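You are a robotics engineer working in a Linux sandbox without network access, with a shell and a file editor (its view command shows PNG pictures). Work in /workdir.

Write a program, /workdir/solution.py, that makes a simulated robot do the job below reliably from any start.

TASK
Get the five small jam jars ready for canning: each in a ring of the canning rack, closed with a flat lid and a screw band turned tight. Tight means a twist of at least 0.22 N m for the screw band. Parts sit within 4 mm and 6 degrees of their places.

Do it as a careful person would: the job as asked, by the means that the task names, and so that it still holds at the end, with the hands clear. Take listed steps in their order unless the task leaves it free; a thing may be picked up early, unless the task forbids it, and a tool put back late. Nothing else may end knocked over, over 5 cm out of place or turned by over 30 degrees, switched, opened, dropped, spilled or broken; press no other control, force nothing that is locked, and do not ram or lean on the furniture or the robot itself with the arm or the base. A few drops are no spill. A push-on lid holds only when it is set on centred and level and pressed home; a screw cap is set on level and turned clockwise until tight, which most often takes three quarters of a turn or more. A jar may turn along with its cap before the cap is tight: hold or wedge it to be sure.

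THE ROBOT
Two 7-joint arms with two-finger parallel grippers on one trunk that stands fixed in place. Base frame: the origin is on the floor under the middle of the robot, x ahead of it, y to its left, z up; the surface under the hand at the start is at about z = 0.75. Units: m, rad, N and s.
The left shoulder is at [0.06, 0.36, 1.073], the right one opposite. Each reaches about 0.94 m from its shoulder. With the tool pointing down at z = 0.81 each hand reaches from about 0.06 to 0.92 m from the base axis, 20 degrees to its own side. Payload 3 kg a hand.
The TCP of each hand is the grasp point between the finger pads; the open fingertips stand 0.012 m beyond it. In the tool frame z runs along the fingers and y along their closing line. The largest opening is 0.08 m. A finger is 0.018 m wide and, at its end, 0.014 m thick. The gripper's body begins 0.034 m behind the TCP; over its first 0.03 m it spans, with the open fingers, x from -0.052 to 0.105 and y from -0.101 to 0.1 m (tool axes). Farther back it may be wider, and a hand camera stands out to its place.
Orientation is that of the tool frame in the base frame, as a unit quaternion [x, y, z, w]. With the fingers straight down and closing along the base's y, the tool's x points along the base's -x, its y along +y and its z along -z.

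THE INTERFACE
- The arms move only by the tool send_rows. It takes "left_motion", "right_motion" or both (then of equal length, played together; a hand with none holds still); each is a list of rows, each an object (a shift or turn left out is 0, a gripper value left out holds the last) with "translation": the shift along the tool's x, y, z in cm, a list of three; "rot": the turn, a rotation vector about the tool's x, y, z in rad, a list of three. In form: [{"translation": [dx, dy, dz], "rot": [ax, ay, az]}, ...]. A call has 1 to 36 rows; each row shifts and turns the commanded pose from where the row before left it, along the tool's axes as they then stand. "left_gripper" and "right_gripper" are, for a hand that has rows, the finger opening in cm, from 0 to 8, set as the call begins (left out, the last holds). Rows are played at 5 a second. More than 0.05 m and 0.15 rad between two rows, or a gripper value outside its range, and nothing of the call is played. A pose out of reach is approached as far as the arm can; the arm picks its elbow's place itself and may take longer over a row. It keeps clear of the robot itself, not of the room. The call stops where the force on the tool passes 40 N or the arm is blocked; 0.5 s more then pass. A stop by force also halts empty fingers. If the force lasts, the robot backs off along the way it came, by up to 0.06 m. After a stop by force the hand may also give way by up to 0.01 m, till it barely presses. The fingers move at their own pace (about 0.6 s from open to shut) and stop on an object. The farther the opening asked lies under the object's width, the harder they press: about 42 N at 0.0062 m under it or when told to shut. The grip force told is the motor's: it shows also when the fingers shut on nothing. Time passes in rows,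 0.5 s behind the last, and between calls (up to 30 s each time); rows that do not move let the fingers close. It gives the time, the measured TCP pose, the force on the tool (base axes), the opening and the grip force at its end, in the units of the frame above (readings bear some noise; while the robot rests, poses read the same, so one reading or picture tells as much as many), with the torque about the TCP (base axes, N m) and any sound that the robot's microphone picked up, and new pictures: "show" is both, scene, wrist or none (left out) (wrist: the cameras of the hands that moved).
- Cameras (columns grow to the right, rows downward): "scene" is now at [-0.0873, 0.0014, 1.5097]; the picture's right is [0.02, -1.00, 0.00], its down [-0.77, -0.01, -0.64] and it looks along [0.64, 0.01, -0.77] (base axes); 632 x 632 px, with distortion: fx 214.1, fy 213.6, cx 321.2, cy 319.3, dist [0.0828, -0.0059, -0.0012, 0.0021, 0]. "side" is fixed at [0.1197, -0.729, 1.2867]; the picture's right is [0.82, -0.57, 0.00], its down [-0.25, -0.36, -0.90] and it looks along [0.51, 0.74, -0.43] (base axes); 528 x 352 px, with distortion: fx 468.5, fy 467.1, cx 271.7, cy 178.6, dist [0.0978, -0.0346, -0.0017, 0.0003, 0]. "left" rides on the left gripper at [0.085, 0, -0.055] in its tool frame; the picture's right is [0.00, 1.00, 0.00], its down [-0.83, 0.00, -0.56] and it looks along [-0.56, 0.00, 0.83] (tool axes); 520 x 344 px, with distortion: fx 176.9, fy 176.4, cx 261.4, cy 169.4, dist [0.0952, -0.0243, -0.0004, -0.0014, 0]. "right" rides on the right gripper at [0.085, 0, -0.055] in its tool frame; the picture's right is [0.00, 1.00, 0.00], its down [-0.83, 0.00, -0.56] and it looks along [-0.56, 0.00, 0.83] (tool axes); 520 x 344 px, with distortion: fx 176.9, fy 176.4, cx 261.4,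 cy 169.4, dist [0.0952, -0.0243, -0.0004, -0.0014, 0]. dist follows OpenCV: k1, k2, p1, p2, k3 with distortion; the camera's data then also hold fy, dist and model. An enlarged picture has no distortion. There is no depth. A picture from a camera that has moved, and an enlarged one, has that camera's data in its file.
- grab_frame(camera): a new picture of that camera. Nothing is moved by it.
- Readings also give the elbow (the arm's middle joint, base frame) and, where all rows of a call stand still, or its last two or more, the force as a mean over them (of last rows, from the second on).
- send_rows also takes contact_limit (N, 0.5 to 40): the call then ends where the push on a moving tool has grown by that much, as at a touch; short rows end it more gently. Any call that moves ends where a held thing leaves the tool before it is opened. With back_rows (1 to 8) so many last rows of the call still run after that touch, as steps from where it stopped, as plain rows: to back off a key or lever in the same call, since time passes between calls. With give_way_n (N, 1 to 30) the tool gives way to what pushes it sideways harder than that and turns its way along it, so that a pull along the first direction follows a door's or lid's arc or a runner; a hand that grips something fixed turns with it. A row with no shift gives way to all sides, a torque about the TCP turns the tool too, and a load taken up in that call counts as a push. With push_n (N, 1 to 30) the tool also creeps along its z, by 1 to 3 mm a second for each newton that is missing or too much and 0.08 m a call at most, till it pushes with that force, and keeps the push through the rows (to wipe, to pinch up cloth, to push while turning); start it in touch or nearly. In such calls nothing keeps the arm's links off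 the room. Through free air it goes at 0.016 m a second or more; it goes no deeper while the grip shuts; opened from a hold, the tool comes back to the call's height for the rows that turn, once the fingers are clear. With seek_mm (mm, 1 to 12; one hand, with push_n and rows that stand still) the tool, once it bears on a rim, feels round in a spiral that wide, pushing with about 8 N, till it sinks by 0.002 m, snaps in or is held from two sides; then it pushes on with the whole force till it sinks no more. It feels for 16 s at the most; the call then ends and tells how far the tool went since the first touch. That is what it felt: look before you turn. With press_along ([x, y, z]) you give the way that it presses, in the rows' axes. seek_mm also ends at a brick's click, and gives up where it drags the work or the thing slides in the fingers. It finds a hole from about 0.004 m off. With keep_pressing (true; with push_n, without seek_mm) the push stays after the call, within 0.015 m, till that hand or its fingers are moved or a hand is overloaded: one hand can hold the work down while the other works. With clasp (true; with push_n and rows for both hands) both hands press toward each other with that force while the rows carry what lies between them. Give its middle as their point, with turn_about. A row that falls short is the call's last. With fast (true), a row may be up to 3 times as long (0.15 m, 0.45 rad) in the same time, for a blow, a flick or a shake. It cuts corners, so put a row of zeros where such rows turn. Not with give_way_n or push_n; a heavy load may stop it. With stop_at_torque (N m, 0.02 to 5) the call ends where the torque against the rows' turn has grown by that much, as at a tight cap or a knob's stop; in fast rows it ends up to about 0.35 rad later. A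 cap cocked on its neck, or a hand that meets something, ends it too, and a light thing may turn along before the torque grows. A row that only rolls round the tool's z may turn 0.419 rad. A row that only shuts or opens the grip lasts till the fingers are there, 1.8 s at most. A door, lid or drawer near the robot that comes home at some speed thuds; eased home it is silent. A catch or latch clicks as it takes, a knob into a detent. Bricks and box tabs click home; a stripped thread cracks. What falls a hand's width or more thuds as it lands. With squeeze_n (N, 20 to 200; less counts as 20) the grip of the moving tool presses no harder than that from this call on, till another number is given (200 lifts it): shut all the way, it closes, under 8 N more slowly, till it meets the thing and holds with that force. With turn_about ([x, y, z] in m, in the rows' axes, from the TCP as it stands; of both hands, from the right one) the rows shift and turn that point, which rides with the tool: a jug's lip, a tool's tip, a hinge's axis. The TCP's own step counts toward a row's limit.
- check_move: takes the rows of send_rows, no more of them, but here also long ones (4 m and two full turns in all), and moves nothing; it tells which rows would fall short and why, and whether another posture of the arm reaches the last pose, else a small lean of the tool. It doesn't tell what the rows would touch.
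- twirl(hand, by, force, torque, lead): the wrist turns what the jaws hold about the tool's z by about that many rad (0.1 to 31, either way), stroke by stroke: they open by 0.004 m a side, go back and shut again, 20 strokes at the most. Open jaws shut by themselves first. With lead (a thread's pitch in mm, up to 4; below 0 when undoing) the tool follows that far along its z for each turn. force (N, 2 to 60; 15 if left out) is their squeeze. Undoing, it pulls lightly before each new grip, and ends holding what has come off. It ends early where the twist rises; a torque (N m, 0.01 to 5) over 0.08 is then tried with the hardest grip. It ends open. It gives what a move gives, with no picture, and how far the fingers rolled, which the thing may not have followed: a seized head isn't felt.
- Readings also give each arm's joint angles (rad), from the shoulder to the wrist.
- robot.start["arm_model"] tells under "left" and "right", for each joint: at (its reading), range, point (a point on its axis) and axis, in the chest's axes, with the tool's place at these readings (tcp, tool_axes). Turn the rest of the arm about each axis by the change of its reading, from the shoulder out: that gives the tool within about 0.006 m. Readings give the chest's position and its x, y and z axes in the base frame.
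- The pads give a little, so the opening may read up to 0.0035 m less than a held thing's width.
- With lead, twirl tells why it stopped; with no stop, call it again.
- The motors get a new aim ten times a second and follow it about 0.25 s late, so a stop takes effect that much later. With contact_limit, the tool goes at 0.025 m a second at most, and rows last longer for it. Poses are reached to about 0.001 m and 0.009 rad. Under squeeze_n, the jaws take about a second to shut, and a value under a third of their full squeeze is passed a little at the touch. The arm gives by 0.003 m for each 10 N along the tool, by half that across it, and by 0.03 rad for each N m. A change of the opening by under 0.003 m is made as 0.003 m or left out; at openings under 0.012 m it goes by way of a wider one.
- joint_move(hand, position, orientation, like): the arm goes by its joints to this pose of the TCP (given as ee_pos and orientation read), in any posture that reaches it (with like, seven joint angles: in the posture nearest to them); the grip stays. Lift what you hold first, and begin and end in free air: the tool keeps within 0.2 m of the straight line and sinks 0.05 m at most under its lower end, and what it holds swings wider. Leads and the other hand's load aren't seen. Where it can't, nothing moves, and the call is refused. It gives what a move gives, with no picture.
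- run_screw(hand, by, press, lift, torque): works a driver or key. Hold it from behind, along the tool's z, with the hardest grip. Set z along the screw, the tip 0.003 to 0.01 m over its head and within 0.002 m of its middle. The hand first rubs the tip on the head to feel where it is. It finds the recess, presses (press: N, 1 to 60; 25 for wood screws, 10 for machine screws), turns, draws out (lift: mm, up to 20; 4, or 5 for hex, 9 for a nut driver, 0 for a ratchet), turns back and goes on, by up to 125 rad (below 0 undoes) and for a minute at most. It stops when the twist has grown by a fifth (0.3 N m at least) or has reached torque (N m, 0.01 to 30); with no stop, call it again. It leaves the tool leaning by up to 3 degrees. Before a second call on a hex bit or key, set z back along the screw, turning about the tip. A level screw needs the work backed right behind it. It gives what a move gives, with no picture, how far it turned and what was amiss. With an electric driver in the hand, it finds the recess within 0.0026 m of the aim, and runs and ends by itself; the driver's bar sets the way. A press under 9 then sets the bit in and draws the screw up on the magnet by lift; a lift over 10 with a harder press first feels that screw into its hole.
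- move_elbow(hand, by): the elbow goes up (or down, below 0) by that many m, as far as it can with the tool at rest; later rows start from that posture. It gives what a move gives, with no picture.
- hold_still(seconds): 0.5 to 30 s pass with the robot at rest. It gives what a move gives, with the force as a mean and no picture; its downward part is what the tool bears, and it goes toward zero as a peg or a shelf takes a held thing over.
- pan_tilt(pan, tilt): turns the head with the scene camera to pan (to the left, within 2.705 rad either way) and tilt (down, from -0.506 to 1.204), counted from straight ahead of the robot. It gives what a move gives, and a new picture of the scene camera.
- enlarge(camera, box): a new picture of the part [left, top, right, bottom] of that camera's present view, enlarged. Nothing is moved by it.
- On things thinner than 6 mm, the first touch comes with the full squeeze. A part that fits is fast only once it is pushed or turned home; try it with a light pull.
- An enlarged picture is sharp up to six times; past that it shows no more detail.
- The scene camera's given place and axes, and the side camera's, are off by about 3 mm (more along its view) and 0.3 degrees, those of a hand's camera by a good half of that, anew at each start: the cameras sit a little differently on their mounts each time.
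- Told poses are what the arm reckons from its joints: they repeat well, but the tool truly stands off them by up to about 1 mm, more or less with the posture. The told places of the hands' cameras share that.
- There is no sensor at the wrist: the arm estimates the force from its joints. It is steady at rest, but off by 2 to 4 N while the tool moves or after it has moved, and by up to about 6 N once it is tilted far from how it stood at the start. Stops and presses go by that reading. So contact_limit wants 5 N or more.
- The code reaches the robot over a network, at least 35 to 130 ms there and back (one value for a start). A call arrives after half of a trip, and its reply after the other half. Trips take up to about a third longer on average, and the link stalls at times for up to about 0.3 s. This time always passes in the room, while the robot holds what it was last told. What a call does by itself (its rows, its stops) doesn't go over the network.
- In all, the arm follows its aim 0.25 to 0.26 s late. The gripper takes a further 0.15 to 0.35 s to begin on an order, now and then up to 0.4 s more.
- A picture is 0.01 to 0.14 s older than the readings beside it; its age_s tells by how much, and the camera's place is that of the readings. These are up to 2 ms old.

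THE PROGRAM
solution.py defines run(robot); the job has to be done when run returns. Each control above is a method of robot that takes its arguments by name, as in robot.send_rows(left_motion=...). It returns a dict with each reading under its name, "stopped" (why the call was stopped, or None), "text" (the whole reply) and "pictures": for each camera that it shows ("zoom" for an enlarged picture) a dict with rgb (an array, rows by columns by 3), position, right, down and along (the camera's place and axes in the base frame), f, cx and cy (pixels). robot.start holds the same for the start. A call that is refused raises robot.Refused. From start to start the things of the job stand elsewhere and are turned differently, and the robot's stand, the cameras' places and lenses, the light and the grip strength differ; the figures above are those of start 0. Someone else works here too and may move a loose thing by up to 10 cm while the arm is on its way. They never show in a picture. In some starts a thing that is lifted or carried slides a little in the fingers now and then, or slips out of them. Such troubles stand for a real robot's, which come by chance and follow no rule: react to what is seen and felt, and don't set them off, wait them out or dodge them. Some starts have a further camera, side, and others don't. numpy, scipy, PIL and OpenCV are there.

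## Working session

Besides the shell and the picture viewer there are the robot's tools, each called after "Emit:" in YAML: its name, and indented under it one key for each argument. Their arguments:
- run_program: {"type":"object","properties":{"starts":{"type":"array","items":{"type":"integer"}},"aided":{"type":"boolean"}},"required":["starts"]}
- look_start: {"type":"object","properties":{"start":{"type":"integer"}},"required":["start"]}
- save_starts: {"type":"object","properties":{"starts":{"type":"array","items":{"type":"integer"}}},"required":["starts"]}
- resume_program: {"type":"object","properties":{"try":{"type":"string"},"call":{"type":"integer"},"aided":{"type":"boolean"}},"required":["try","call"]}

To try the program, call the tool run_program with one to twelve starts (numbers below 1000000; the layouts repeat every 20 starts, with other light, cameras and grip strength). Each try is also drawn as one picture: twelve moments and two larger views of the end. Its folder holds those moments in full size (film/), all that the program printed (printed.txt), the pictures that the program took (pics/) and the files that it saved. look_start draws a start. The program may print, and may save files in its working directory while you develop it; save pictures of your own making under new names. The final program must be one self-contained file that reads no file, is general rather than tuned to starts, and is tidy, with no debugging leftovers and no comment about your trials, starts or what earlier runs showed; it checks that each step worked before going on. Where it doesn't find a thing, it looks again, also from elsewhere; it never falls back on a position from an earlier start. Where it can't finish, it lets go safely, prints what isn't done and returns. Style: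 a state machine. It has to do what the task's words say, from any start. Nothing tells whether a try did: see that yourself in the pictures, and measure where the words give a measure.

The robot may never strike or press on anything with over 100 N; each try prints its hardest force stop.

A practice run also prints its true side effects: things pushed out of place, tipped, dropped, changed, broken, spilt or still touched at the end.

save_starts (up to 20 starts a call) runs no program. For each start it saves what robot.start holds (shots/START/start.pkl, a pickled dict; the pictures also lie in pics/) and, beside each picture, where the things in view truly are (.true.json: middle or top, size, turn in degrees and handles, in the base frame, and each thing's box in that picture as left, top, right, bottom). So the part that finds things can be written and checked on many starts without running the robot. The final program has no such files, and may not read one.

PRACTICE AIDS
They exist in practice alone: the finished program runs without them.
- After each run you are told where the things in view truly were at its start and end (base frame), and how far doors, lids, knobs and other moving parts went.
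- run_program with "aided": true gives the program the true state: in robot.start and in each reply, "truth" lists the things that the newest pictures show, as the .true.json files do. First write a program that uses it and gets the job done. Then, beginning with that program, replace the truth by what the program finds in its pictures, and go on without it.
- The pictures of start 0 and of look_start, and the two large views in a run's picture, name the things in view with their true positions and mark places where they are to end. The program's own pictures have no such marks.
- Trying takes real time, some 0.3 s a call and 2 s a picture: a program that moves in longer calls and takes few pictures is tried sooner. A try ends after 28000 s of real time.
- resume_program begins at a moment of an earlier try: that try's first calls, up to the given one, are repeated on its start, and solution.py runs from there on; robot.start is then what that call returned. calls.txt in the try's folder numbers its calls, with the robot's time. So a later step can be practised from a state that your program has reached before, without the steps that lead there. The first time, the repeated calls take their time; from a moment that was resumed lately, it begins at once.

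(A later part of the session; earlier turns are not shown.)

```bash
cd /workdir && cat src/b_vision.py src/c_survey.py
```

```text
# ---------------------------------------------------------------- outlines of the parts
# An outline takes the camera's place in the part's frame and gives the visible curves as
# rows of (point, tangent, kind of curve).

EDGE, BRIGHT_LINE = 0, 1


def circle(radius, z, count=48, middle=0.0, turns=1.0, rise=0.0, kind=EDGE):
    a = np.arange(int(count * turns)) * 2 * np.pi / count
    out = np.c_[np.cos(a), np.sin(a), 0 * a]
    points = middle + radius * out + np.outer(z + rise * a / (2 * np.pi), UP)
    return np.c_[points, np.cross(UP, out), 0 * a + kind]


def facing(curve, eye):
    return np.sum(np.cross(curve[:, 3:6], UP) * unit(eye - curve[:, :3]), axis=1)


def near_side(curve, eye):
    return curve[facing(curve, eye) > 0.15]


def flanks(radius, low, high, count, eye):
    spread = np.arccos(min(1.0, radius / norm(eye[:2])))
    return np.array([[*(radius * level(bearing(eye) + side * spread) + z * UP), *UP, EDGE]
                     for side in (-1, 1) for z in np.linspace(low, high, count)])


def around(radius, first=0.0):
    return [radius * level(a + first) for a in steps(JARS)]


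def jar_mouth(eye):
    """The white thread, without the part of it that the jam hides."""
    thread = circle(0.0233, 0.0638, 72, turns=1.4, rise=THREAD_PITCH, kind=BRIGHT_LINE)
    toward, climb = facing(thread, eye), unit(eye - thread[:, :3])[:, 2]
    over_jam = thread[:, 2] + 0.002 * climb / np.maximum(-toward, 1e-3) > 0.0675
    return thread[(toward > 0) | (over_jam & (climb > 0.2))]


def jar_neck(eye):
    return near_side(jar_mouth(eye), eye)


def jar_body(eye):
    return np.vstack([flanks(JAR_RADIUS, 0.005, 0.052, 20, eye), near_side(circle(0.027, 0.002), eye)])


def jar_side(eye):
    return np.vstack([jar_mouth(eye), jar_body(eye), flanks(0.0225, 0.062, 0.073, 4, eye)])


def lid_top(eye):
    return np.vstack([circle(LID_RADIUS, LID_HEIGHT, 64), circle(0.01895, LID_HEIGHT, 32),
                      circle(0.0169, 0.0033, 24), circle(0.0068, 0.0042, 8)])


def band_top(eye):
    return np.vstack([circle(0.0261, BAND_HEIGHT, 64), circle(0.0203, BAND_HEIGHT, 64),
                      near_side(circle(0.0271, 0.001), eye)])


def lidded_top(eye):
    return np.vstack([circle(LID_RADIUS, LID_SEAT + LID_HEIGHT, 64), jar_neck(eye)])


def closed_top(eye):
    return band_top(eye - BAND_SEAT * UP) + np.r_[BAND_SEAT * UP, 0, 0, 0, 0]


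def closed_side(eye):
    rims = [near_side(circle(0.0268, z), eye) for z in (BAND_SEAT, CLOSED_HEIGHT)]
    return np.vstack([jar_body(eye), flanks(0.0268, BAND_SEAT, CLOSED_HEIGHT, 8, eye)] + rims)


def rack_plate(eye):
    holes = [0.0] + around(0.030, np.pi / JARS) + around(0.094, np.pi / JARS)
    return np.vstack([circle(RACK_RADIUS, RACK_FLOOR, 96)] + [circle(0.0057, RACK_FLOOR, 10, h) for h in holes])


# How far a fit may move from its guess: x, y, z and the turns about x, y, z.
LEVEL = (0.1, 0.1, 0.001, 1e-6, 1e-6, 1e-6)
FLAT = (0.1, 0.1, 0.02, 1e-6, 1e-6, 1e-6)
TILTED = (0.1, 0.1, 0.02, 0.3, 0.3, 1e-6)
SWIVELLED = (0.1, 0.1, 0.003, 1e-6, 1e-6, 1.0)
TUMBLED = (0.1, 0.1, 0.02, 0.1, 0.1, 1.0)
FAINT = 0.02
LEANS = [turn(16 * DEG * level(a)) for a in steps(8)]


# ---------------------------------------------------------------- pictures

def blur(image, sigma):
    return cv2.GaussianBlur(image, (0, 0), sigma)


class View:
    """An undistorted picture with its camera, in which outlines are found."""

    def __init__(self, picture, shift=0.0):
        self.rgb = picture["rgb"].astype(np.float32)
        self.eye = np.array(picture["position"]) + shift
        self.axes = Rotation.from_matrix([picture["right"], picture["down"], picture["along"]]).as_matrix()
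        self.focus = picture["f"]
        self.middle = np.array([picture["cx"], picture["cy"]])
        self.light = blur(self.rgb.mean(axis=2), 8) + 8
        red, green, blue = np.log(blur(self.rgb, 1) + 6).transpose(2, 0, 1)
        self.hue, self.warmth, self.green = red - 2 * green + blue, red - blue, green
        self.tensors = {}

    def project(self, points):
        d = (points - self.eye) @ self.axes.T
        return self.middle + self.focus * d[..., :2] / np.maximum(d[..., 2:], 1e-3)

    def on_plane(self, pixels, z):
        rays = (pixels - self.middle) / self.focus @ self.axes[:2] + self.axes[2]
        return self.eye + rays * (z - self.eye[2]) / np.minimum(rays[..., 2:], -1e-3)

    @staticmethod
    def sample(image, pixels):
        grid = pixels.reshape(-1, pixels.shape[-2], 2).astype(np.float32)
        return cv2.remap(image, grid, None, cv2.INTER_LINEAR).reshape(pixels.shape[:-1] + image.shape[2:])

    def tensor(self, kind, sigma):
        """The local line or edge contrast as a 2 x 2 tensor for each pixel."""
        key = (kind, round(sigma, 1))
        if key not in self.tensors:
            if kind == BRIGHT_LINE:
                blue = blur(self.rgb[..., 2], sigma) * sigma ** 2 / 4
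                parts = [-cv2.Sobel(blue, -1, *order) / self.light for order in ((2, 0), (1, 1), (0, 2))]
            else:
                soft = blur(self.rgb, sigma) * np.hypot(sigma, 1) / 8
                gx, gy = (cv2.Sobel(soft, -1, *order) / self.light[..., None] for order in ((1, 0), (0, 1)))
                parts = [(a * b).mean(axis=2) for a, b in ((gx, gx), (gx, gy), (gy, gy))]
            self.tensors[key] = np.dstack(parts).astype(np.float32)
        return self.tensors[key]

    def contrast(self, pixels, normals, kinds, per_mm, coarse=False):
        """How strongly a curve with these normals shows at these pixels."""
        result = np.zeros(pixels.shape[:-1])
        for kind in np.unique(kinds):
            chosen = kinds == kind
            width = (0.8 if coarse else 0.5) if kind == BRIGHT_LINE else (0.6 if coarse else 0.2)
            t = self.sample(self.tensor(kind, max(0.8, round(width * per_mm * 4) / 4)), pixels[..., chosen, :])
            nx, ny = normals[chosen].T
            across = t[..., 0] * nx * nx + 2 * t[..., 1] * nx * ny + t[..., 2] * ny * ny
            along = abs(t[..., 0] + t[..., 2] - across)
            result[..., chosen] = across - along if kind == BRIGHT_LINE else np.sqrt(abs(across)) - np.sqrt(along)
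        return np.maximum(result, 0)

    def curves(self, outline, pose):
        rows = outline(pose.R.T @ (self.eye - pose.p))
        points = rows[:, :3] @ pose.R.T + pose.p
        pixels = self.project(points)
        tangents = unit(self.project(points + 1e-4 * rows[:, 3:6] @ pose.R.T) - pixels)
        per_mm = self.focus / max((points.mean(axis=0) - self.eye) @ self.axes[2], 0.03) / 1000
        return points, pixels, tangents[:, ::-1] * [1, -1], rows[:, 6], per_mm

    def search(self, outline, guess, span):
        """Slides the outline about level, and gives the pose where it shows best."""
        points, _, normals, kinds, per_mm = self.curves(outline, guess)
        line = np.linspace(-span, span, 2 * int(span / 0.0015) + 1)
        shifts = np.stack(np.meshgrid(line, line, [0.0]), axis=-1).reshape(-1, 3)
        c = self.contrast(self.project(points[::2] + shifts[:, None]), normals[::2], kinds[::2], per_mm, True)
        scores = (c / (c + 3 * FAINT)).mean(axis=1)
        return Pose(guess.p + shifts[scores.argmax()], guess.R, scores.max())

    def refine(self, outline, pose, freedom):
        """Draws the outline onto the curves next to it; the quality is the share that lies on them."""
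        stiffness, moved = 1 / np.square(freedom), np.zeros(6)
        for reach_mm in (2.5, 2.5, 2, 1.5, 1.5, 1, 1, 0.7, 0.7):
            points, pixels, normals, kinds, per_mm = self.curves(outline, pose)
            d = np.linspace(-1, 1, 21) * max(reach_mm * per_mm, 2)
            c = self.contrast(pixels + d[:, None, None] * normals, normals, kinds, per_mm)
            i = np.arange(len(points))
            k = np.clip((c / (c + 4 * FAINT) * np.exp(-(d / d[-1]) ** 2)[:, None]).argmax(axis=0), 1, 19)
            for _ in range(3):
                k = np.clip(k + np.argmax([c[k - 1, i], c[k, i], c[k + 1, i]], axis=0) - 1, 1, 19)
            before, peak, after = c[k - 1, i], c[k, i], c[k + 1, i]
            found = peak >= np.maximum(before, after)
            bend = np.minimum(2 * (before - 2 * peak + after), -1e-9)
            offset = d[k] + found * (d[1] - d[0]) * (before - after) / bend
            weight = found * peak / (peak + FAINT) / (1 + (offset / (0.35 * d[-1])) ** 2) ** 2
            pivot = points.mean(axis=0)
            ways = [*EYE] + [np.cross(axis, points - pivot) for axis in EYE]
            J = np.array([np.sum((self.project(points + 1e-5 * way) - pixels) * normals, axis=1) for way in ways]) / 1e-5
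            step = np.linalg.solve((J * weight) @ J.T + np.diag(stiffness), J @ (weight * offset) - stiffness * moved)
            moved += step
            Q = turn(step[3:])
            pose = Pose(pivot + Q @ (pose.p - pivot) + step[:3], Q @ pose.R, weight.mean())
        return pose

    def fits(self, outline, guesses, span, freedom, keep):
        found = sorted((self.search(outline, guess, span) for guess in guesses), key=lambda f: -f.quality)
        return [self.refine(outline, f, freedom) for f in found[:keep]]

    def locate(self, outline, guesses, span, freedom, keep=4):
        return best(self.fits(outline, guesses, span, freedom, keep))


def best(poses):
    return max(poses, key=lambda pose: pose.quality)


def centred(middle, height, turns):
    """Poses of a part of this height with its middle at this point."""
    return [Pose(middle - R[:, 2] * height / 2, R) for R in turns]


def spun(turns, count):
    return [R @ turn(a * UP) for R in turns for a in steps(count)]


# ---------------------------------------------------------------- the survey of the table

def stitch(pictures):
    """One picture from overlapping enlargements of the head camera."""
    focus, size, middle = 1000.0, (1600, 600), (800.0, 270.0)
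    total = count = 0
    for picture in pictures:
        k = focus / picture["f"]
        warp = np.array([[k, 0, middle[0] - k * picture["cx"]], [0, k, middle[1] - k * picture["cy"]]])
        inside = np.pad(np.ones(np.subtract(picture["rgb"].shape[:2], 4), np.float32), 2)
        weight = blur(cv2.warpAffine(inside, warp, size), 2)[..., None] ** 4 + 1e-9
        total += weight * cv2.warpAffine(picture["rgb"].astype(np.float32), warp, size, borderMode=cv2.BORDER_REPLICATE)
        count += weight
    return dict(pictures[0], rgb=total / count, f=focus, cx=middle[0], cy=middle[1])


def ring_places(rack):
    return [at_height(rack.p + rack.R @ middle, BOARD + RACK_FLOOR) for middle in around(RING_CIRCLE)]


def any_near(p, places, distance):
    return any(norm((p - place)[:2]) < distance for place in places)


class Survey:
    """Where the things lie, to about a centimetre, from pictures with about a pixel to the millimetre."""

    XS, YS = np.arange(0.33, 0.97, 0.003), np.arange(-0.72, 0.75, 0.003)

    def __init__(self, view, earlier=None):
        self.view = view
        self.table_ends = self.find_table_ends()
        self.read_colours(self.ground(TABLE)[abs(self.YS) < 0.35][:, self.XS < 0.48])
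        self.board, self.board_half = self.find_board()
        self.rack = self.find_rack(earlier and earlier.rack)
        self.racked = self.filled_rings(self.rack)
        self.lid_stands = earlier and earlier.lid_stands
        self.things = []
        self.find_things()
        self.lid_stands = self.lid_stands or [lid.pose.p for lid in self.all(LID)]

    def add(self, view):
        """Takes in what another picture shows besides the things that are known."""
        self.view = view
        ground = self.ground(TABLE).reshape(-1, 3)
        pixels = view.project(ground)
        ground = ground[((pixels > 0) & (pixels < view.hue.shape[::-1])).all(axis=1)]
        self.read_colours(ground[None, np.argsort(-self.off_board(ground))[:3000]])
        self.find_things()

    def all(self, *parts):
        return [thing for thing in self.things if thing.part in parts]

    def ground(self, z):
        return np.stack(np.meshgrid(self.XS, self.YS, [z]), axis=-1)[:, :, 0]

    def from_above(self, points):
        return np.log(self.view.sample(self.view.rgb, self.view.project(points)) + 6)

    def find_table_ends(self):
        flat = self.from_above(self.ground(TABLE))
        change = cv2.dilate(norm(flat[4:] - flat[:-4]), np.ones((5, 1)))
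        ends = self.YS[2:-2][np.percentile(change, 35, axis=1) > 0.2]
        return max(ends[ends < -0.3], default=self.YS[0]), min(ends[ends > 0.3], default=self.YS[-1])

    def read_colours(self, bare):
        """Marks the table in the picture, and the parts' colours as they differ from these bare points of it."""
        view = self.view
        hue, warmth, green = (image - np.median(view.sample(image, view.project(bare)))
                              for image in (view.hue, view.warmth, view.green))
        self.jam, self.gold, self.steel = ramp(hue, 0.15, 0.5), ramp(-hue, 0.45, 0.85), ramp(-warmth, 0.15, 0.55)
        self.dark = np.maximum(self.jam, ramp(-green, 0.3, 0.7))
        x, y, _ = view.on_plane(np.dstack(np.indices(hue.shape)[::-1]), TABLE).transpose(2, 0, 1)
        on_table = (x > 0.28) & (x < 1.04) & (y > self.table_ends[0] - 0.01) & (y < self.table_ends[1] + 0.01)
        self.unexplained = on_table.astype(np.float32)

    def find_board(self):
        """The light rectangle on the table, as its pose and its half sides."""
        def sides(profile, places):
            rise = profile[4:] - profile[:-4]
            strength = np.triu(rise[:, None] - rise, 50)
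            return places[2:-2][list(np.unravel_index(strength.argmax(), strength.shape))], strength.max()

        tries = []
        for angle in np.arange(-8, 8.5) * DEG:
            R = turn(angle * UP)
            points = self.ground(BOARD) @ R.T
            green = self.from_above(points)[..., 1]
            xs, sharpness = sides(np.median(green[abs(self.YS) < 0.3], axis=0), self.XS)
            across = (self.XS > xs[0]) & (self.XS < xs[1])
            if across.any():
                on_table = self.view.sample(self.unexplained, self.view.project(points[:, across])).min(axis=1) > 0
                on_table &= np.roll(on_table, 12) & np.roll(on_table, -12)
                ys, _ = sides(np.percentile(green[on_table][:, across], 75, axis=1), self.YS[on_table])
                tries.append((sharpness, Pose(R @ [xs.mean(), ys.mean(), 0], R), np.array([np.ptp(xs), np.ptp(ys)]) / 2))
        return max(tries, key=lambda t: t[0], default=(0, Pose(np.zeros(3), EYE), np.zeros(2)))[1:]

    def off_board(self, points):
        """The distance from the board's rim, below 0 on the board."""
        d = abs((points - self.board.p) @ self.board.R)[..., :2] - self.board_half
        return norm(np.maximum(d, 0)) + np.minimum(d.max(axis=-1), 0)

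    def floor(self, p):
        return BOARD if self.off_board(p) < 0 else TABLE

    def without(self, mask, base, radius, height):
        rim = np.vstack([circle(radius, z, 24, base)[:, :3] for z in (0, height)])
        pixels = np.clip(self.view.project(rim), -9999, 9999).astype(np.int32)
        return cv2.fillConvexPoly(mask, cv2.convexHull(pixels), 0)

    def explain(self, thing):
        """Takes the thing's picture out of the further search."""
        if thing.stands:
            self.without(self.unexplained, thing.pose.p, thing.part.radius + 0.006, thing.part.height + 0.004)
        else:
            self.without(self.unexplained, thing.middle - 0.025 * UP, 0.048, 0.05)

    def blobs(self, colour, sigma, least, most=12):
        """The middles of the unexplained patches of this colour, the strongest first."""
        left = np.ones_like(colour)
        for _ in range(most):
            _, peak, _, pixel = cv2.minMaxLoc(blur(colour * left * self.unexplained, sigma))
            if peak < least:
                return
            yield np.array(pixel, float)
            cv2.circle(left, pixel, 2 * sigma, 0, -1)

    def share(self, colour, curve):
        return self.view.sample(colour, self.view.project(curve[:, :3])).mean()

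    def seen_at(self, pixel, height):
        """The point that shows at this pixel, so high over the table or the board."""
        floor = self.floor(self.view.on_plane(pixel, BOARD + height))
        return self.view.on_plane(pixel, floor + height)

    def find_rack(self, known):
        """Jars hide much of the rack, so those that stand in its rings speak for a fit too."""
        def score(rack):
            return rack.quality + 0.05 * len(self.filled_rings(rack))

        fits = []
        if known is not None:
            fits = self.view.fits(rack_plate, [Pose(at_height(known.p, BOARD), known.R)], 0.02, SWIVELLED, keep=1)
            if score(fits[0]) > 0.35:
                return fits[0]
        pixel = cv2.minMaxLoc(blur((self.steel - cv2.blur(self.steel, (351, 351))) * self.unexplained, 40))[3]
        middle = self.view.search(lambda eye: circle(RACK_RADIUS, RACK_FLOOR),
                                  Pose(self.view.on_plane(np.array(pixel), BOARD), EYE), 0.08).p
        guesses = [Pose(middle, turn(a * UP)) for a in steps(12, 2 * np.pi / JARS)]
        return max(fits + self.view.fits(rack_plate, guesses, 0.008, SWIVELLED, keep=12), key=score)

    def filled_rings(self, rack):
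        return [place for place in ring_places(rack) if self.holds_closed_jar(place + (rack.p[2] - BOARD) * UP)]

    def wall_share(self, colour, jar, heights):
        wall = np.vstack([circle(JAR_RADIUS, z, 24) for z in heights])
        outward = facing(wall, self.view.eye - jar.p)
        return self.share(colour, wall[outward >= min(0.3, outward.max()), :3] + jar.p)

    def shows_closed(self, jar):
        return (jar.quality > 0.18 and self.share(self.steel, circle(0.011, CLOSED_HEIGHT, 12, jar.p)) > 0.4
                and self.wall_share(self.gold, jar, [0.07]) > 0.2 and self.wall_share(self.dark, jar, [0.055]) > 0.4)

    def shows_lidded(self, jar):
        return (jar.quality > 0.36 and self.share(self.steel, circle(0.016, CLOSED_HEIGHT, 16, jar.p)) > 0.75
                and self.wall_share(self.dark * self.unexplained, jar, [0.008, 0.045, 0.054]) > 0.4)

    def holds_closed_jar(self, place):
        jar = self.view.locate(closed_top, [Pose(place, EYE)], 0.005, LEVEL)
        return self.shows_closed(jar) and norm(jar.p - place) < 0.011

    def find_things(self):
        for thing in [Thing(CLOSED_JAR, Pose(place, EYE)) for place in self.racked] + self.things:
            self.explain(thing)
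        for thing in itertools.chain(self.closed_jars(), self.open_jars(), self.lidded_jars(),
                                     self.fallen_jars(), self.bands(), self.lids()):
            self.explain(thing)
            self.things.append(thing)

    def closed_jars(self):
        for pixel in self.blobs(self.gold, 14, 0.12):
            guess = Pose(self.seen_at(pixel, 0.072) - 0.072 * UP, EYE)
            jar = self.view.locate(closed_top, [guess], 0.027, LEVEL)
            if self.shows_closed(jar):
                yield Thing(CLOSED_JAR, jar)

    def open_jars(self):
        for pixel in self.blobs(self.jam, 12, 0.22):
            guesses = centred(self.seen_at(pixel, 0.055) - 0.018 * UP, JAR_HEIGHT, spun([EYE], 4))
            jar = self.view.locate(jar_mouth, guesses, 0.03, LEVEL, keep=2)
            if jar.quality > 0.33 and self.share(self.jam * self.unexplained, circle(0.012, 0.0675, 12, jar.p)) > 0.6:
                yield Thing(OPEN_JAR, jar)

    def steel_discs(self):
        """The middles of the lids in the picture, other than on the rack."""
        off_rack = self.steel * self.without(np.ones_like(self.steel), self.rack.p, RACK_RADIUS + 0.005, RING_TOP)
        for pixel in self.blobs(off_rack - cv2.blur(off_rack * self.unexplained, (121, 121)), 10, 0.25):
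            guesses = [Pose(self.view.on_plane(pixel, z), EYE) for z in (LID_STAND, TABLE)]
            lid = self.view.locate(lambda eye: circle(LID_RADIUS, LID_HEIGHT), guesses, 0.015, FLAT)
            if lid.quality > 0.22:
                yield self.view.project(lid.point(LID_HEIGHT)), lid.quality

    def lidded_jars(self):
        for pixel, quality in self.steel_discs():
            jar = Pose(self.seen_at(pixel, LIDDED_JAR.height) - LIDDED_JAR.height * UP, EYE, quality)
            if self.shows_lidded(jar):
                yield Thing(LIDDED_JAR, jar)

    def fallen_jars(self):
        rows, columns = np.indices(self.jam.shape)
        for pixel in self.blobs(self.jam, 12, 0.22):
            for _ in range(3):
                weight = self.jam * self.unexplained * (np.hypot(columns - pixel[0], rows - pixel[1]) < 48)
                pixel = np.array([np.sum(weight * columns), np.sum(weight * rows)]) / weight.sum()
            middle = self.seen_at(pixel, 0.035)
            if norm((middle - self.rack.p)[:2]) < RACK_RADIUS + 0.02:
                middle = self.seen_at(pixel, 0.05)
            yield Thing(OPEN_JAR, Pose(middle - JAR_HEIGHT / 2 * UP, EYE), stands=False)

    def bands(self):
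        for pixel in self.blobs(self.gold, 14, 0.12):
            middle = self.seen_at(pixel, BAND_HEIGHT / 2)
            band = self.view.locate(band_top, centred(middle, BAND_HEIGHT, [EYE] + LEANS), 0.027,
                                    (0.1, 0.1, 0.001, 0.2, 0.2, 1e-6))
            if band.quality > 0.22:
                yield Thing(BAND, band)

    def lids(self):
        for pixel, quality in self.steel_discs():
            top = self.view.on_plane(pixel, LID_STAND + LID_HEIGHT)
            if self.lid_stands and not any_near(top, self.lid_stands, 0.015):
                top = self.view.on_plane(pixel, BOARD + LID_HEIGHT)
            yield Thing(LID, Pose(top - LID_HEIGHT * UP, EYE, quality))
```

```bash
cd /workdir && cat src/d_close.py src/e_hand.py
```

```text
# ---------------------------------------------------------------- close looks with a hand camera

SEEN = 0.33   # the least quality of a fit that counts as found
SURE = 0.55   # a fit this good ends the search for other explanations
ON_SIDE = [turn(a * UP) @ turn(np.pi / 2 * EYE[1]) for a in steps(36)]
TIPS = [EYE] + [turn(8 * DEG * level(a)) for a in steps(4)]
JAR_TOPS = {OPEN_JAR: jar_mouth, LIDDED_JAR: lidded_top, CLOSED_JAR: closed_top}


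def on_floors(p, floors, turns=(EYE,)):
    return [Pose(at_height(p, z), R) for z in floors for R in turns]


def wears_band(view, jar):
    """Whether the picture is golden where this jar's band would be."""
    eye = jar.R.T @ (view.eye - jar.p)
    wall = near_side(circle(0.027, BAND_SEAT + BAND_HEIGHT / 2, 24), eye)
    band = np.vstack([wall, circle(0.0232, CLOSED_HEIGHT, 24)]) if unit(eye - CLOSED_HEIGHT * UP)[2] > 0.3 else wall
    return len(band) > 0 and np.mean(view.sample(view.hue, view.project(band[:, :3] @ jar.R.T + jar.p)) < -0.35) > 0.5


def first_sure(view, span, attempts):
    """Tries one (part, outline, guesses, freedom) after the other, until a fit is sure.  Gives the best as a thing."""
    found = []
    for part, outline, guesses, freedom in attempts:
        for pose in view.fits(outline, guesses, span, freedom, keep=8):
            if part in JAR_KINDS and wears_band(view, pose) != (part == CLOSED_JAR):
                pose.quality = 0.0
            found.append(Thing(part, pose))
        if max(thing.pose.quality for thing in found) >= SURE:
            break
    return max(found, key=lambda thing: thing.pose.quality)


def lid_attempts(lid):
    yield LID, lid_top, on_floors(lid.middle, (LID_STAND, BOARD, TABLE)), TILTED
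    yield LID, lid_top, centred(at_height(lid.middle, BOARD + 0.005), LID_HEIGHT, LEANS), TILTED


def band_attempts(band):
    yield BAND, band_top, on_floors(band.middle, (BOARD, TABLE)), TILTED
    for z in (TABLE, BOARD):
        yield BAND, band_top, centred(at_height(band.middle, z + 0.015), BAND_HEIGHT, LEANS), TILTED


def jar_attempts(jar):
    spins = {OPEN_JAR: 6, LIDDED_JAR: 6, CLOSED_JAR: 1}
    kinds = [jar.part] + [part for part in (OPEN_JAR, CLOSED_JAR) if part != jar.part]
    for floor, part in itertools.product((TABLE, BOARD + RING_TOP), kinds):
        yield part, JAR_TOPS[part], on_floors(jar.middle, (floor, floor + 0.012), spun([EYE], spins[part])), TILTED
        turns = spun(LEANS, min(spins[part], 4))
        yield part, JAR_TOPS[part], centred(at_height(jar.middle, floor + 0.043), JAR_HEIGHT, turns), TILTED
        lying = centred(at_height(jar.middle, floor + JAR_RADIUS), JAR_HEIGHT, spun(ON_SIDE, min(spins[part], 4)))
        yield part, closed_side if part == CLOSED_JAR else jar_side, lying, TUMBLED


def find(view, thing):
    """The thing as it shows near its known place, however it lies."""
    attempts = {LID: lid_attempts, BAND: band_attempts}.get(thing.part, jar_attempts)
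    return first_sure(view, 0.033, attempts(thing))


def on_its_floor(thing):
    """An upright thing's pose, with the height of what it stands on where that is plain."""
    p = thing.pose.point(thing.part.height) - thing.part.height * UP
    over = 0.009 if thing.part == CLOSED_JAR else 0.003
    return Pose(next((at_height(p, z) for z in (LID_STAND, BOARD, TABLE) if -0.003 < p[2] - z < over), p), EYE)


def with_thread_start(view, jar):
    """The fit with the thread's ends in their places, which makes its height exact."""
    screwed = (Pose(jar.point(THREAD_PITCH * a / (2 * np.pi)), jar.R @ turn(a * UP)) for a in steps(18) - np.pi)
    return best(view.refine(jar_mouth, pose, FLAT) for pose in screwed)


def find_standing_jar(view, jar):
    turns = spun([EYE], 1 if jar.part == CLOSED_JAR else 12)
    seen = view.locate(JAR_TOPS[jar.part], [Pose(jar.pose.p, R) for R in turns], 0.02, FLAT)
    return with_thread_start(view, seen) if jar.part == OPEN_JAR else seen


def find_neck(view, jar):
    return view.locate(jar_neck, [Pose(jar.pose.p, R) for R in spun([EYE], 12)], 0.012, LEVEL)


def find_near(view, outline, guess, span=0.008, rises=(0.0,)):
    """A part that is about where it is expected, but may have shifted or tipped."""
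    return view.locate(outline, [Pose(guess.p + z * UP, R @ guess.R) for z in rises for R in TIPS], span, TILTED)


def stands_in_ring(view, place):
    jar = find_near(view, closed_top, Pose(place, EYE), 0.012, (0.0, RING_TOP - RACK_FLOOR))
    off = jar.point(CLOSED_HEIGHT) - place - CLOSED_HEIGHT * UP
    return jar.quality > 0.2 and wears_band(view, jar) and jar.tilt < 8 * DEG and abs(off[2]) < 0.01 and norm(off) < 0.016


# ---------------------------------------------------------------- the hands

DOWN = np.diag([-1.0, 1.0, -1.0])
FINGERTIP = 0.012
MAX_OPENING = 0.08
MAX_STRETCH = 0.71      # from the shoulder to the wrist
EASY_STRETCH = 0.68
MAX_ROLL = 135 * DEG    # of the last joint, from the middle of its range
GIVE = 0.0003           # m for each N along the tool


class Trouble(Exception):
    """A step did not work out.  The job goes on from a new survey."""


def hand_points(opening):
    """Points on the outside of the fingers, the gripper's body, its camera and the wrist."""
    product = itertools.product
    fingers = [(x, side * (opening / 2 + out), z) for x, side in product((-0.01, 0.01), (-1, 1))
               for out, z in ((0, FINGERTIP), (0.014, FINGERTIP), (0.021, -0.01), (0.027, -0.03))]
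    body = product((-0.032, 0, 0.032), np.linspace(-0.101, 0.101, 9), (-0.034, -0.09))
    back = product((-0.052,), (-0.04, 0, 0.04), (-0.04, -0.064))
    camera = product((0.06, 0.085, 0.105), (-0.02, 0.02), (-0.034, -0.075))
    wrist = [circle(radius, z, 12)[:, :3] for radius, z in ((0.055, -0.13), (0.06, -0.17), (0.075, -0.22))]
    return np.vstack([fingers, list(body), list(back), list(camera)] + wrist)


def points_down(tool):
    return tool.axis[2] < -0.7


def grip_in_part(height, spin, tilt):
    """The tool in a round part's frame.  A tilt above 0 raises the camera."""
    return Pose(height * UP, turn(spin * UP) @ turn(tilt * EYE[1]) @ DOWN)


class Hand:
    """One arm with its gripper and camera."""

    def __init__(self, robot, side, readings):
        self.robot, self.side, self.readings = robot, side, readings
        self.sign = 1 if side == "left" else -1
        self.shoulder = np.array([0.06, self.sign * 0.36, 1.073])
        self.home = Pose(np.array([0.32, self.sign * 0.58, 1.0]), DOWN)
        picture = robot.start["pictures"][side]
        self.lens = {key: picture[key] for key in ("f", "cx", "cy")}
        self.picture_size = np.array(picture["rgb"].shape[1::-1])
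        axes = np.transpose([picture["right"], picture["down"], picture["along"]])
        self.camera = self.pose.inverse().then(Pose(np.array(picture["position"]), axes))
        self.camera_error = self.load = None

    def reading(self, name):
        return self.readings[f"{self.side}_{name}"]

    @property
    def pose(self):
        return Pose(np.array(self.reading("ee_pos")), Rotation.from_quat(self.reading("orientation")).as_matrix())

    @property
    def opening(self):
        return self.reading("gripper_width")

    @property
    def loaded(self):
        """Whether shut fingers still have a part between them."""
        return self.opening > 0.04

    @property
    def parked(self):
        return norm(self.pose.p - self.home.p) < 0.02

    @property
    def wound_up(self):
        """Turns of the tool carry the elbow round to the side, where the arm reaches less."""
        return abs(self.reading("joint angles")[2]) > 0.8

    def middle_yaw(self, p):
        return bearing(p - self.shoulder) - self.sign * 45 * DEG

    def roll(self, pose):
        """How far the last joint stands from the middle of its range, counter-clockwise from above."""
        yaw = bearing(-(swing(pose.axis, -UP) @ pose.R)[:, 0])
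        return (yaw - self.middle_yaw(pose.p) + np.pi) % (2 * np.pi) - np.pi

    def upright(self, p, roll):
        return Pose(p, turn((self.middle_yaw(p) + roll) * UP) @ DOWN)

    def stretch(self, pose):
        arm = pose.point(-0.207) - self.shoulder
        along = arm @ pose.axis
        return np.hypot(along, norm(arm - along * pose.axis) - 0.088)

    def within_reach(self, pose):
        """The pose, drawn toward the shoulder as far as needed."""
        while self.stretch(pose) > EASY_STRETCH:
            pose = pose.moved(0.01 * unit(self.shoulder - pose.point(-0.207)))
        return pose

    def way(self, start, goal, step=0.045, turn_step=0.135):
        """Poses along a straight line.  A tool that points down turns the way that its last joint allows."""
        shift, whole = goal.p - start.p, turn_between(start.R, goal.R)
        steep = not (points_down(start) and points_down(goal))
        yaws = [self.middle_yaw(pose.p) + self.roll(pose) for pose in (start, goal)]
        angle = norm(whole) if steep else abs(yaws[1] - yaws[0]) + np.arccos(np.clip(start.axis @ goal.axis, -1, 1))

        def turned(share):
            if steep:
                return start.R @ turn(share * whole)
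            axis = unit(start.axis + share * (goal.axis - start.axis))
            return swing(-UP, axis) @ turn((yaws[0] + share * (yaws[1] - yaws[0])) * UP) @ DOWN

        count = int(max(norm(shift) / step, angle / turn_step)) + 1
        shares = (np.arange(count) + 0.5) / count if count > 1 else []
        return [Pose(start.p + share * shift, turned(share)) for share in [*shares, 1.0]]

    def rows(self, goals, **pace):
        poses = [self.pose]
        for goal in goals:
            poses += self.way(poses[-1], goal, **pace)
        return [{"translation": (100 * a.R.T @ (b.p - a.p)).tolist(), "rot": turn_between(a.R, b.R).tolist()}
                for a, b in zip(poses, poses[1:])]

    def send(self, rows, opening=None, **options):
        """Plays rows and tells why they were stopped, if they were."""
        if opening is not None:
            options[f"{self.side}_gripper"] = 100 * min(opening, MAX_OPENING)
        for first in range(0, len(rows), 36):
            self.readings.update(self.robot.send_rows(**{f"{self.side}_motion": rows[first:first + 36]}, **options))
            if self.readings["stopped"]:
                break
        return self.readings["stopped"]

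    def move(self, *goals, opening=None, **pace):
        stopped = self.send(self.rows(goals, **pace), opening)
        if stopped or norm(self.pose.p - goals[-1].p) > 0.012 or norm(turn_between(self.pose.R, goals[-1].R)) > 5 * DEG:
            raise Trouble(f"the {self.side} hand did not get through: {stopped}")

    def settle(self, goal, tolerance=0.0007):
        for _ in range(3):
            if norm(self.pose.p - goal.p) < tolerance and norm(turn_between(self.pose.R, goal.R)) < 0.6 * DEG:
                return
            self.move(goal)

    def feel(self, goal, slack, force=7, step=0.004):
        """Goes to the goal slowly and gives the way that is left.  A touch farther off than the slack is tried again."""
        for _ in range(3):
            before = self.pose.p
            stopped = self.send(self.rows([goal], step=step), contact_limit=force)
            if not stopped or norm(self.pose.p - goal.p) < slack or norm(self.pose.p - before) < 0.002:
                break
        return norm(self.pose.p - goal.p)

    def spin(self, angle, step=0.4):
        """Turns the tool about its own axis, counter-clockwise from above."""
        count = int(abs(angle) / step) + 1
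        self.send([{"rot": [0, 0, -angle / count]}] * count)

    def grip(self, opening):
        self.send([{}], opening)

    def holds(self, part):
        return abs(self.opening - part.width) < 0.0035

    def swing_to(self, pose):
        """Goes to a pose in free air by the joints, into the posture with the elbow on top."""
        arm = pose.p - self.shoulder
        out = norm(arm[:2]) - 0.5
        like = [-self.sign * bearing(arm), 3.2 * out, 0, 2.3 - 3.5 * out, 0, 1, self.sign * self.roll(pose) - np.pi / 4]
        self.readings.update(self.robot.joint_move(hand=self.side, position=pose.p.tolist(), like=[float(q) for q in like],
                                                   orientation=Rotation.from_matrix(pose.R).as_quat().tolist()))
        if self.readings["stopped"]:
            raise Trouble(f"the {self.side} arm was stopped: {self.readings['stopped']}")

    def look(self, points, margin):
        """An enlarged picture that holds these points, each with this margin around it."""
        camera = self.pose.then(self.camera)
        d = (np.atleast_2d(points) - camera.p) @ camera.R
        slope, half = d[:, :2] / d[:, 2:], margin * norm(d)[:, None] / d[:, 2:] ** 2
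        low, high = self.lens["f"] * (slope - half).min(axis=0), self.lens["f"] * (slope + half).max(axis=0)
        size = self.picture_size * np.clip(max((high - low) / self.picture_size), 0.2, 1)
        corner = np.clip([self.lens["cx"], self.lens["cy"]] + (low + high - size) / 2, 0, self.picture_size - size)
        box = [int(v) for v in (*corner, *(corner + size))]
        picture = self.robot.enlarge(camera=self.side, box=box)["pictures"]["zoom"]
        return View(picture, 0.0 if self.camera_error is None else -self.pose.R @ self.camera_error)


# ---------------------------------------------------------------- room for the hands

class Room:
    """The things on the table as upright cylinders."""

    def __init__(self, survey, apart_from=None):
        self.survey = survey
        cylinders = [(*survey.rack.p[:2], RACK_RADIUS, BOARD + RING_TOP)]
        cylinders += [(*p[:2], JAR_RADIUS, p[2] + CLOSED_HEIGHT) for p in survey.racked]
        cylinders += [(*p[:2], 0.036, LID_STAND) for p in survey.lid_stands
                      if apart_from is None or not any_near(apart_from.middle, [p], 0.03)]
        cylinders += [(*thing.middle[:2], *thing.bounds()) for thing in survey.things if thing is not apart_from]
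        self.x, self.y, self.radius, self.top = np.transpose(cylinders)

    def clearance(self, pose, points):
        """The least gap from these points of the tool to anything.

        Sideways gaps count less, as the survey knows places less well than heights; gaps to
        the table count more, as fingertips have to come close to it.
        """
        points = points @ pose.R.T + pose.p
        beside = np.hypot(points[:, :1] - self.x, points[:, 1:2] - self.y) - self.radius - 0.006
        board = np.maximum(self.survey.off_board(points) - 0.006, 4 * (points[:, 2] - BOARD))
        return min(np.maximum(beside, 2 * (points[:, 2:] - self.top)).min(), board.min(), 4 * (points[:, 2].min() - TABLE))
```

```bash
cd /workdir && sed -n 1,300p src/f_job.py
```

```text
# ---------------------------------------------------------------- the job

@dataclass(eq=False)
class Load:
    """What a hand holds, how it sits there, and the hand's pose at which it may be let go."""
    thing: Thing
    grip: Part
    in_hand: Pose
    refuge: Pose

    @property
    def tilt(self):
        return np.arctan2(self.in_hand.axis[0], -self.in_hand.axis[2])

    def points(self):
        """Points on its outside, with room for it to slide down in the fingers."""
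        rims = np.vstack([circle(self.grip.radius, z, 12)[:, :3] for z in (-0.012, self.grip.height)])
        return rims @ self.in_hand.R.T + self.in_hand.p


@dataclass(eq=False)
class Plan:
    hand: Hand
    grip: Part
    pose: Pose
    tilt: float
    cost: float


LOOK_BACK = 0.07        # from a part's top back along the tool to the TCP, when looking at it
OVER_ALL = 0.865        # an empty hand travels with all of it above this
SWING_HEIGHT = 0.94     # of the TCP, for a move by the joints
OVERLAP = -0.008        # a gap at which the margins around things are used up
FRONT = 0.49            # nearer than this the table is for working on
GRIP_TILTS = np.array([0, 8, -8, 16, -16, 24, -24, 32]) * DEG
LYING_TILTS = np.array([60, 65, 70, -90, -110]) * DEG   # the last two can only move a lying jar, not stand it up
SCREW_PUSH = 10
TWIST = 0.33            # aimed at; the task asks for 0.22
MAX_TROUBLES = 25
MAX_SEARCHES = 3


class Job:
    """The state machine.  Each state does one step, checks it and names the next state."""

    def __init__(self, robot):
        self.robot = robot
        self.readings = dict(robot.start)
        self.left, self.right = (Hand(robot, side, self.readings) for side in ("left", "right"))
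        self.hands = (self.left, self.right)
        self.seen = self.head_lens = self.jar = None
        self.misses = []
        self.troubles = self.searches = self.jars_done = 0

    def run(self):
        state = self.survey
        while state is not None and self.troubles < MAX_TROUBLES + 3:
            try:
                state = state()
            except Exception as trouble:
                self.note(trouble)
                state = self.recover
        if self.jars_done == JARS:
            print("All five jars stand closed in the rack.")
        else:
            print(f"Not done: {JARS - self.jars_done} of the jars are not closed and in the rack.")

    def note(self, trouble):
        print("Trouble:", trouble)
        self.troubles += 1

    # ------------------------------------------------------------ states

    def survey(self):
        """Looks over the table with the head camera."""
        for hand in self.hands:
            self.park(hand)
        if self.head_lens is None:
            self.head_lens = self.robot.pan_tilt(pan=0.0, tilt=0.8)["pictures"]["scene"]
        f, cx, cy = (self.head_lens[key] for key in ("f", "cx", "cy"))
        boxes = [[int(v) for v in (cx + f * u, cy - f * 0.27, cx + f * (u + 0.6), cy + f * 0.33)] for u in (-0.8, -0.3, 0.2)]
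        pictures = [self.robot.enlarge(camera="scene", box=box)["pictures"]["zoom"] for box in boxes]
        first, self.seen = self.seen is None, Survey(View(stitch(pictures)), self.seen)
        return self.choose_jar if first else self.inspect

    def inspect(self):
        """Sees from close by which rings hold a closed jar that stands all the way down."""
        view = self.look_at(self.left, self.seen.rack.p, 0.125)
        seated = [place for place in ring_places(self.seen.rack) if stands_in_ring(view, place)]
        self.seen.things = [thing for thing in self.seen.things if not any_near(thing.middle, seated, 0.035)]
        self.seen.things += [Thing(CLOSED_JAR, Pose(p, EYE)) for p in self.seen.racked if not any_near(p, seated, 0.01)]
        self.seen.racked, self.jars_done = seated, len(seated)
        return self.finish if self.jars_done == JARS else self.choose_jar

    def choose_jar(self):
        """A jar that is begun comes first, then one that is in the way."""
        self.jar = self.choose(JAR_KINDS, lambda jar: JAR_KINDS.index(jar.part) + norm((jar.middle - [0.4, 0, 0])[:2]))
        return self.search if self.jar is None else self.fetch_jar

    def fetch_jar(self):
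        """Stands the jar upright on a free spot in front of the board."""
        if not (self.jar.stands and self.good_work_spot(self.jar.pose.p)):
            plan = self.approach(self.hands, self.jar)
            self.take(plan, self.jar)
            self.set_down(plan.hand, self.work_spot(plan.hand))
            if not self.jar.stands:
                return self.survey
        self.calibrate(self.right)
        self.see_jar(self.right, -45 * DEG)
        return {OPEN_JAR: self.take_lid, LIDDED_JAR: self.check_lid, CLOSED_JAR: self.screw}[self.jar.part]

    def take_lid(self):
        lid = self.choose([LID], lambda lid: -lid.middle[1])
        if lid is None:
            return self.search
        self.take(self.approach(self.hands if lid.middle[1] > 0.1 else [self.right], lid), lid)
        return self.put_lid if self.right.load else self.hand_over

    def put_lid(self):
        hand = self.right
        self.hover(hand, lid_top, hand.roll(hand.pose))
        seat = self.holding_at(hand, self.jar.pose.point(LID_SEAT))
        hand.move(seat.moved(0.006 * UP), step=0.02)
        hand.settle(seat.moved(0.006 * UP))
        hand.move(seat.moved(0.001 * UP), step=0.002)
        self.release(hand)
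        self.jar.part = LIDDED_JAR
        return self.check_lid

    def check_lid(self):
        """A lid that sits askew is taken off and put on again."""
        hand = self.right
        self.travel(hand, hand.upright(self.jar.pose.point(JAR_HEIGHT + 0.05), hand.roll(hand.pose)), LID.opening)
        view = hand.look(self.jar.pose.point(JAR_HEIGHT), 0.05)
        lid = Thing(LID, find_near(view, lid_top, self.jar.pose.moved(LID_SEAT * UP), 0.018))
        if lid.pose.quality < SEEN:
            raise Trouble("the lid is not on the jar")
        neck = find_neck(view, self.jar)
        if neck.quality > SURE:
            self.note_jar(neck)
        if lid.pose.tilt < 4.5 * DEG and any_near(lid.middle, [self.jar.pose.p], 0.003):
            return self.take_band
        self.note("the lid sits askew")
        self.take(self.plan([hand], LID, lid.pose, self.room(self.jar), [0.0], hand.roll(hand.pose)), lid)
        self.jar.part = OPEN_JAR
        return self.put_lid

    def take_band(self):
        band = self.choose([BAND], lambda band: band.middle[0] - 0.3 * band.middle[1])
        if band is None:
            return self.search
        plan = self.approach(self.hands if band.middle[1] > 0.1 else [self.right], band)
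        self.take(plan, band)
        return self.put_band if self.right.load and not plan.tilt else self.hand_over

    def hand_over(self):
        """Lays a lid or band down where the right hand can take it straight from above."""
        hand = self.right if self.right.load else self.left
        part = hand.load.thing.part
        self.set_down(hand, self.free_spot(hand))
        return self.take_lid if part == LID else self.take_band

    def put_band(self):
        hand = self.right
        self.hover(hand, band_top, MAX_ROLL)
        seat = self.holding_at(hand, self.jar.pose.point(BAND_SEAT))
        above = seat.moved((LID_SEAT + LID_HEIGHT + 0.003 - BAND_SEAT) * UP)
        hand.move(above, step=0.02)
        hand.settle(above)
        if hand.feel(seat, 0.01, 6, 0.002) > 0.0115:
            raise Trouble("the band does not go over the lid")
        self.jar.part = CLOSED_JAR
        self.stroke(hand, 2 * MAX_ROLL)
        return self.screw

    def screw(self):
        """Runs the band down until it sinks no more and takes the jar along."""
        hand = self.right
        for _ in range(5):
            band = self.see_band(hand, MAX_ROLL)
            angle = max(0, band.p[2] - TABLE - BAND_SEAT) * 2 * np.pi / THREAD_PITCH + 60 * DEG
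            self.close_on(hand, BAND, Thing(BAND, band), hand.upright(band.point(BAND.grip_height), MAX_ROLL))
            self.stroke(hand, min(angle, 2 * MAX_ROLL))
            if angle < 2 * MAX_ROLL:
                return self.tighten
        raise Trouble("the band does not run down")

    def tighten(self):
        """Lifts the jar by its band, holds it with the left hand and twists."""
        top, side = self.right, self.left
        roll = 125 * DEG - top.middle_yaw(self.jar.pose.p)
        self.see_band(top, roll)
        spot = self.jar.pose.p
        hold = self.side_hold(spot)
        ready = Pose(hold.point(-0.14), hold.R)
        self.travel(side, ready, MAX_OPENING)
        self.close_on(top, JAR_BY_BAND, self.jar, top.upright(self.jar.pose.point(JAR_BY_BAND.grip_height), roll))
        self.seen.things.remove(self.jar)
        top.move(top.pose.moved((hold.p[2] - 0.027 - TABLE) * UP), step=0.025)
        self.check_hold(top)
        try:
            side.move(Pose(hold.point(-0.045), hold.R))
            if side.feel(hold, 0.003, 10, 0.005) > 0.003:
                raise Trouble("the left hand met the jar")
            tight = self.twist(top, side)
        finally:
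            side.grip(MAX_OPENING)
            side.move(ready)
        self.set_down(top, spot)
        if not tight:
            raise Trouble("the band is not tight")
        return self.rack

    def rack(self):
        """Stands the closed jar in the farthest free ring."""
        free = [p for p in ring_places(self.seen.rack) if not any_near(p, self.seen.racked, 0.03)]
        goal = max(free, key=lambda p: p[0] - self.missed(p))
        into = self.plan(self.hands, JAR_BY_BAND, Pose(goal, EYE), self.room(self.jar))
        hand = into.hand
        self.calibrate(hand)
        place = min(ring_places(self.see_rack(hand)), key=lambda p: norm(p - goal))
        into = self.plan([hand], JAR_BY_BAND, Pose(place, EYE), self.room(self.jar))
        self.take(self.approach([hand], self.jar, JAR_BY_BAND, [into.tilt], hand.roll(into.pose)), self.jar)
        self.carry(hand, into.pose.moved((RING_TOP + 0.008) * UP))
        self.measure_load(hand, hand.look([hand.pose.p, place], 0.045), closed_top)
        seat = self.holding_at(hand, place)
        hand.move(seat.moved((RING_TOP + 0.001) * UP))
        hand.settle(seat.moved((RING_TOP + 0.001) * UP))
        if hand.feel(seat.moved(-0.004 * UP), 0.008) > 0.012:
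            raise Trouble("the jar does not go into its ring")
        self.release(hand)
        hand.move(Pose(hand.pose.point(-0.04), hand.pose.R))
        self.misses = []
        return self.survey

    def search(self):
        """Looks for what the head camera does not show, with the hand cameras over the table."""
        self.searches += 1
        if self.searches > MAX_SEARCHES:
            return self.finish
        self.seen.things = [thing for thing in self.seen.things if self.missed(thing.middle) < 3]
        self.misses = []
        for hand in self.hands:
            for x, y in ((0.47, 0.42), (0.76, 0.42), (0.76, 0.05), (0.47, 0.05)):
                self.seen.add(self.look_at(hand, np.array([x, hand.sign * y, TABLE]), 0.15))
        return self.choose_jar

    def recover(self):
        """Frees both hands.  What they still hold goes back to where it came from."""
        for hand in sorted(self.hands, key=lambda hand: hand.load is not None):
            if hand.load is not None and hand.loaded:
                try:
                    self.carry(hand, hand.load.refuge.moved(0.02 * UP))
                except Trouble as trouble:
                    self.note(trouble)
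                hand.feel(hand.pose.moved(-0.15 * UP), 0)
            hand.load = None
            if not hand.parked:
                hand.grip(hand.opening + 0.018)
                hand.send(hand.rows([Pose(hand.pose.point(-0.05), hand.pose.R)]))
        return self.survey if self.troubles < MAX_TROUBLES else self.finish

    def finish(self):
        for hand in self.hands:
            self.park(hand)

    # ------------------------------------------------------------ choosing

    def room(self, apart_from=None):
        return Room(self.seen, apart_from)

    def missed(self, p):
        """How often a step has failed at this place."""
        return sum(any_near(p, [miss], 0.04) for miss in self.misses)

    def choose(self, parts, cost):
        """The cheapest thing of these kinds.  One in front comes sooner, one where steps have failed later."""
        things = [thing for thing in self.seen.all(*parts) if self.missed(thing.middle) < 3]
        return min(things, key=lambda t: cost(t) + self.missed(t.middle) - 0.8 * (t.middle[0] < FRONT), default=None)

    def side_hold(self, spot):
        """The left hand's pose for holding a jar that has been lifted off this spot."""
        return Pose(at_height(spot, TABLE + 0.118), turn(-95 * DEG * UP) @ turn(-85 * DEG * EYE[1]) @ DOWN)

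    def elbow_room(self, spot, apart_from=None):
        return min((norm((t.middle - spot)[:2]) - 0.11 for t in self.seen.things if t is not apart_from), default=1.0)

    def work_room(self, spot):
        hold, points, room = self.side_hold(spot), hand_points(MAX_OPENING), self.room(self.jar)
        return min(self.elbow_room(spot, self.jar), self.seen.off_board(spot) - JAR_RADIUS,
                   *(room.clearance(Pose(hold.point(back), hold.R), points) for back in np.linspace(0, -0.14, 5)))

    def good_work_spot(self, p):
        return 0.36 < p[0] < 0.45 and -0.19 < p[1] < 0.11 and self.work_room(at_height(p, TABLE)) > 0

    def work_spot(self, hand):
        spots = [np.array([x, y, TABLE]) for x in (0.41, 0.38) for y in (-0.05, 0.0, -0.1, 0.05, -0.14, 0.09, -0.17)]
        room, points = self.room(), hand_points(MAX_OPENING)
```

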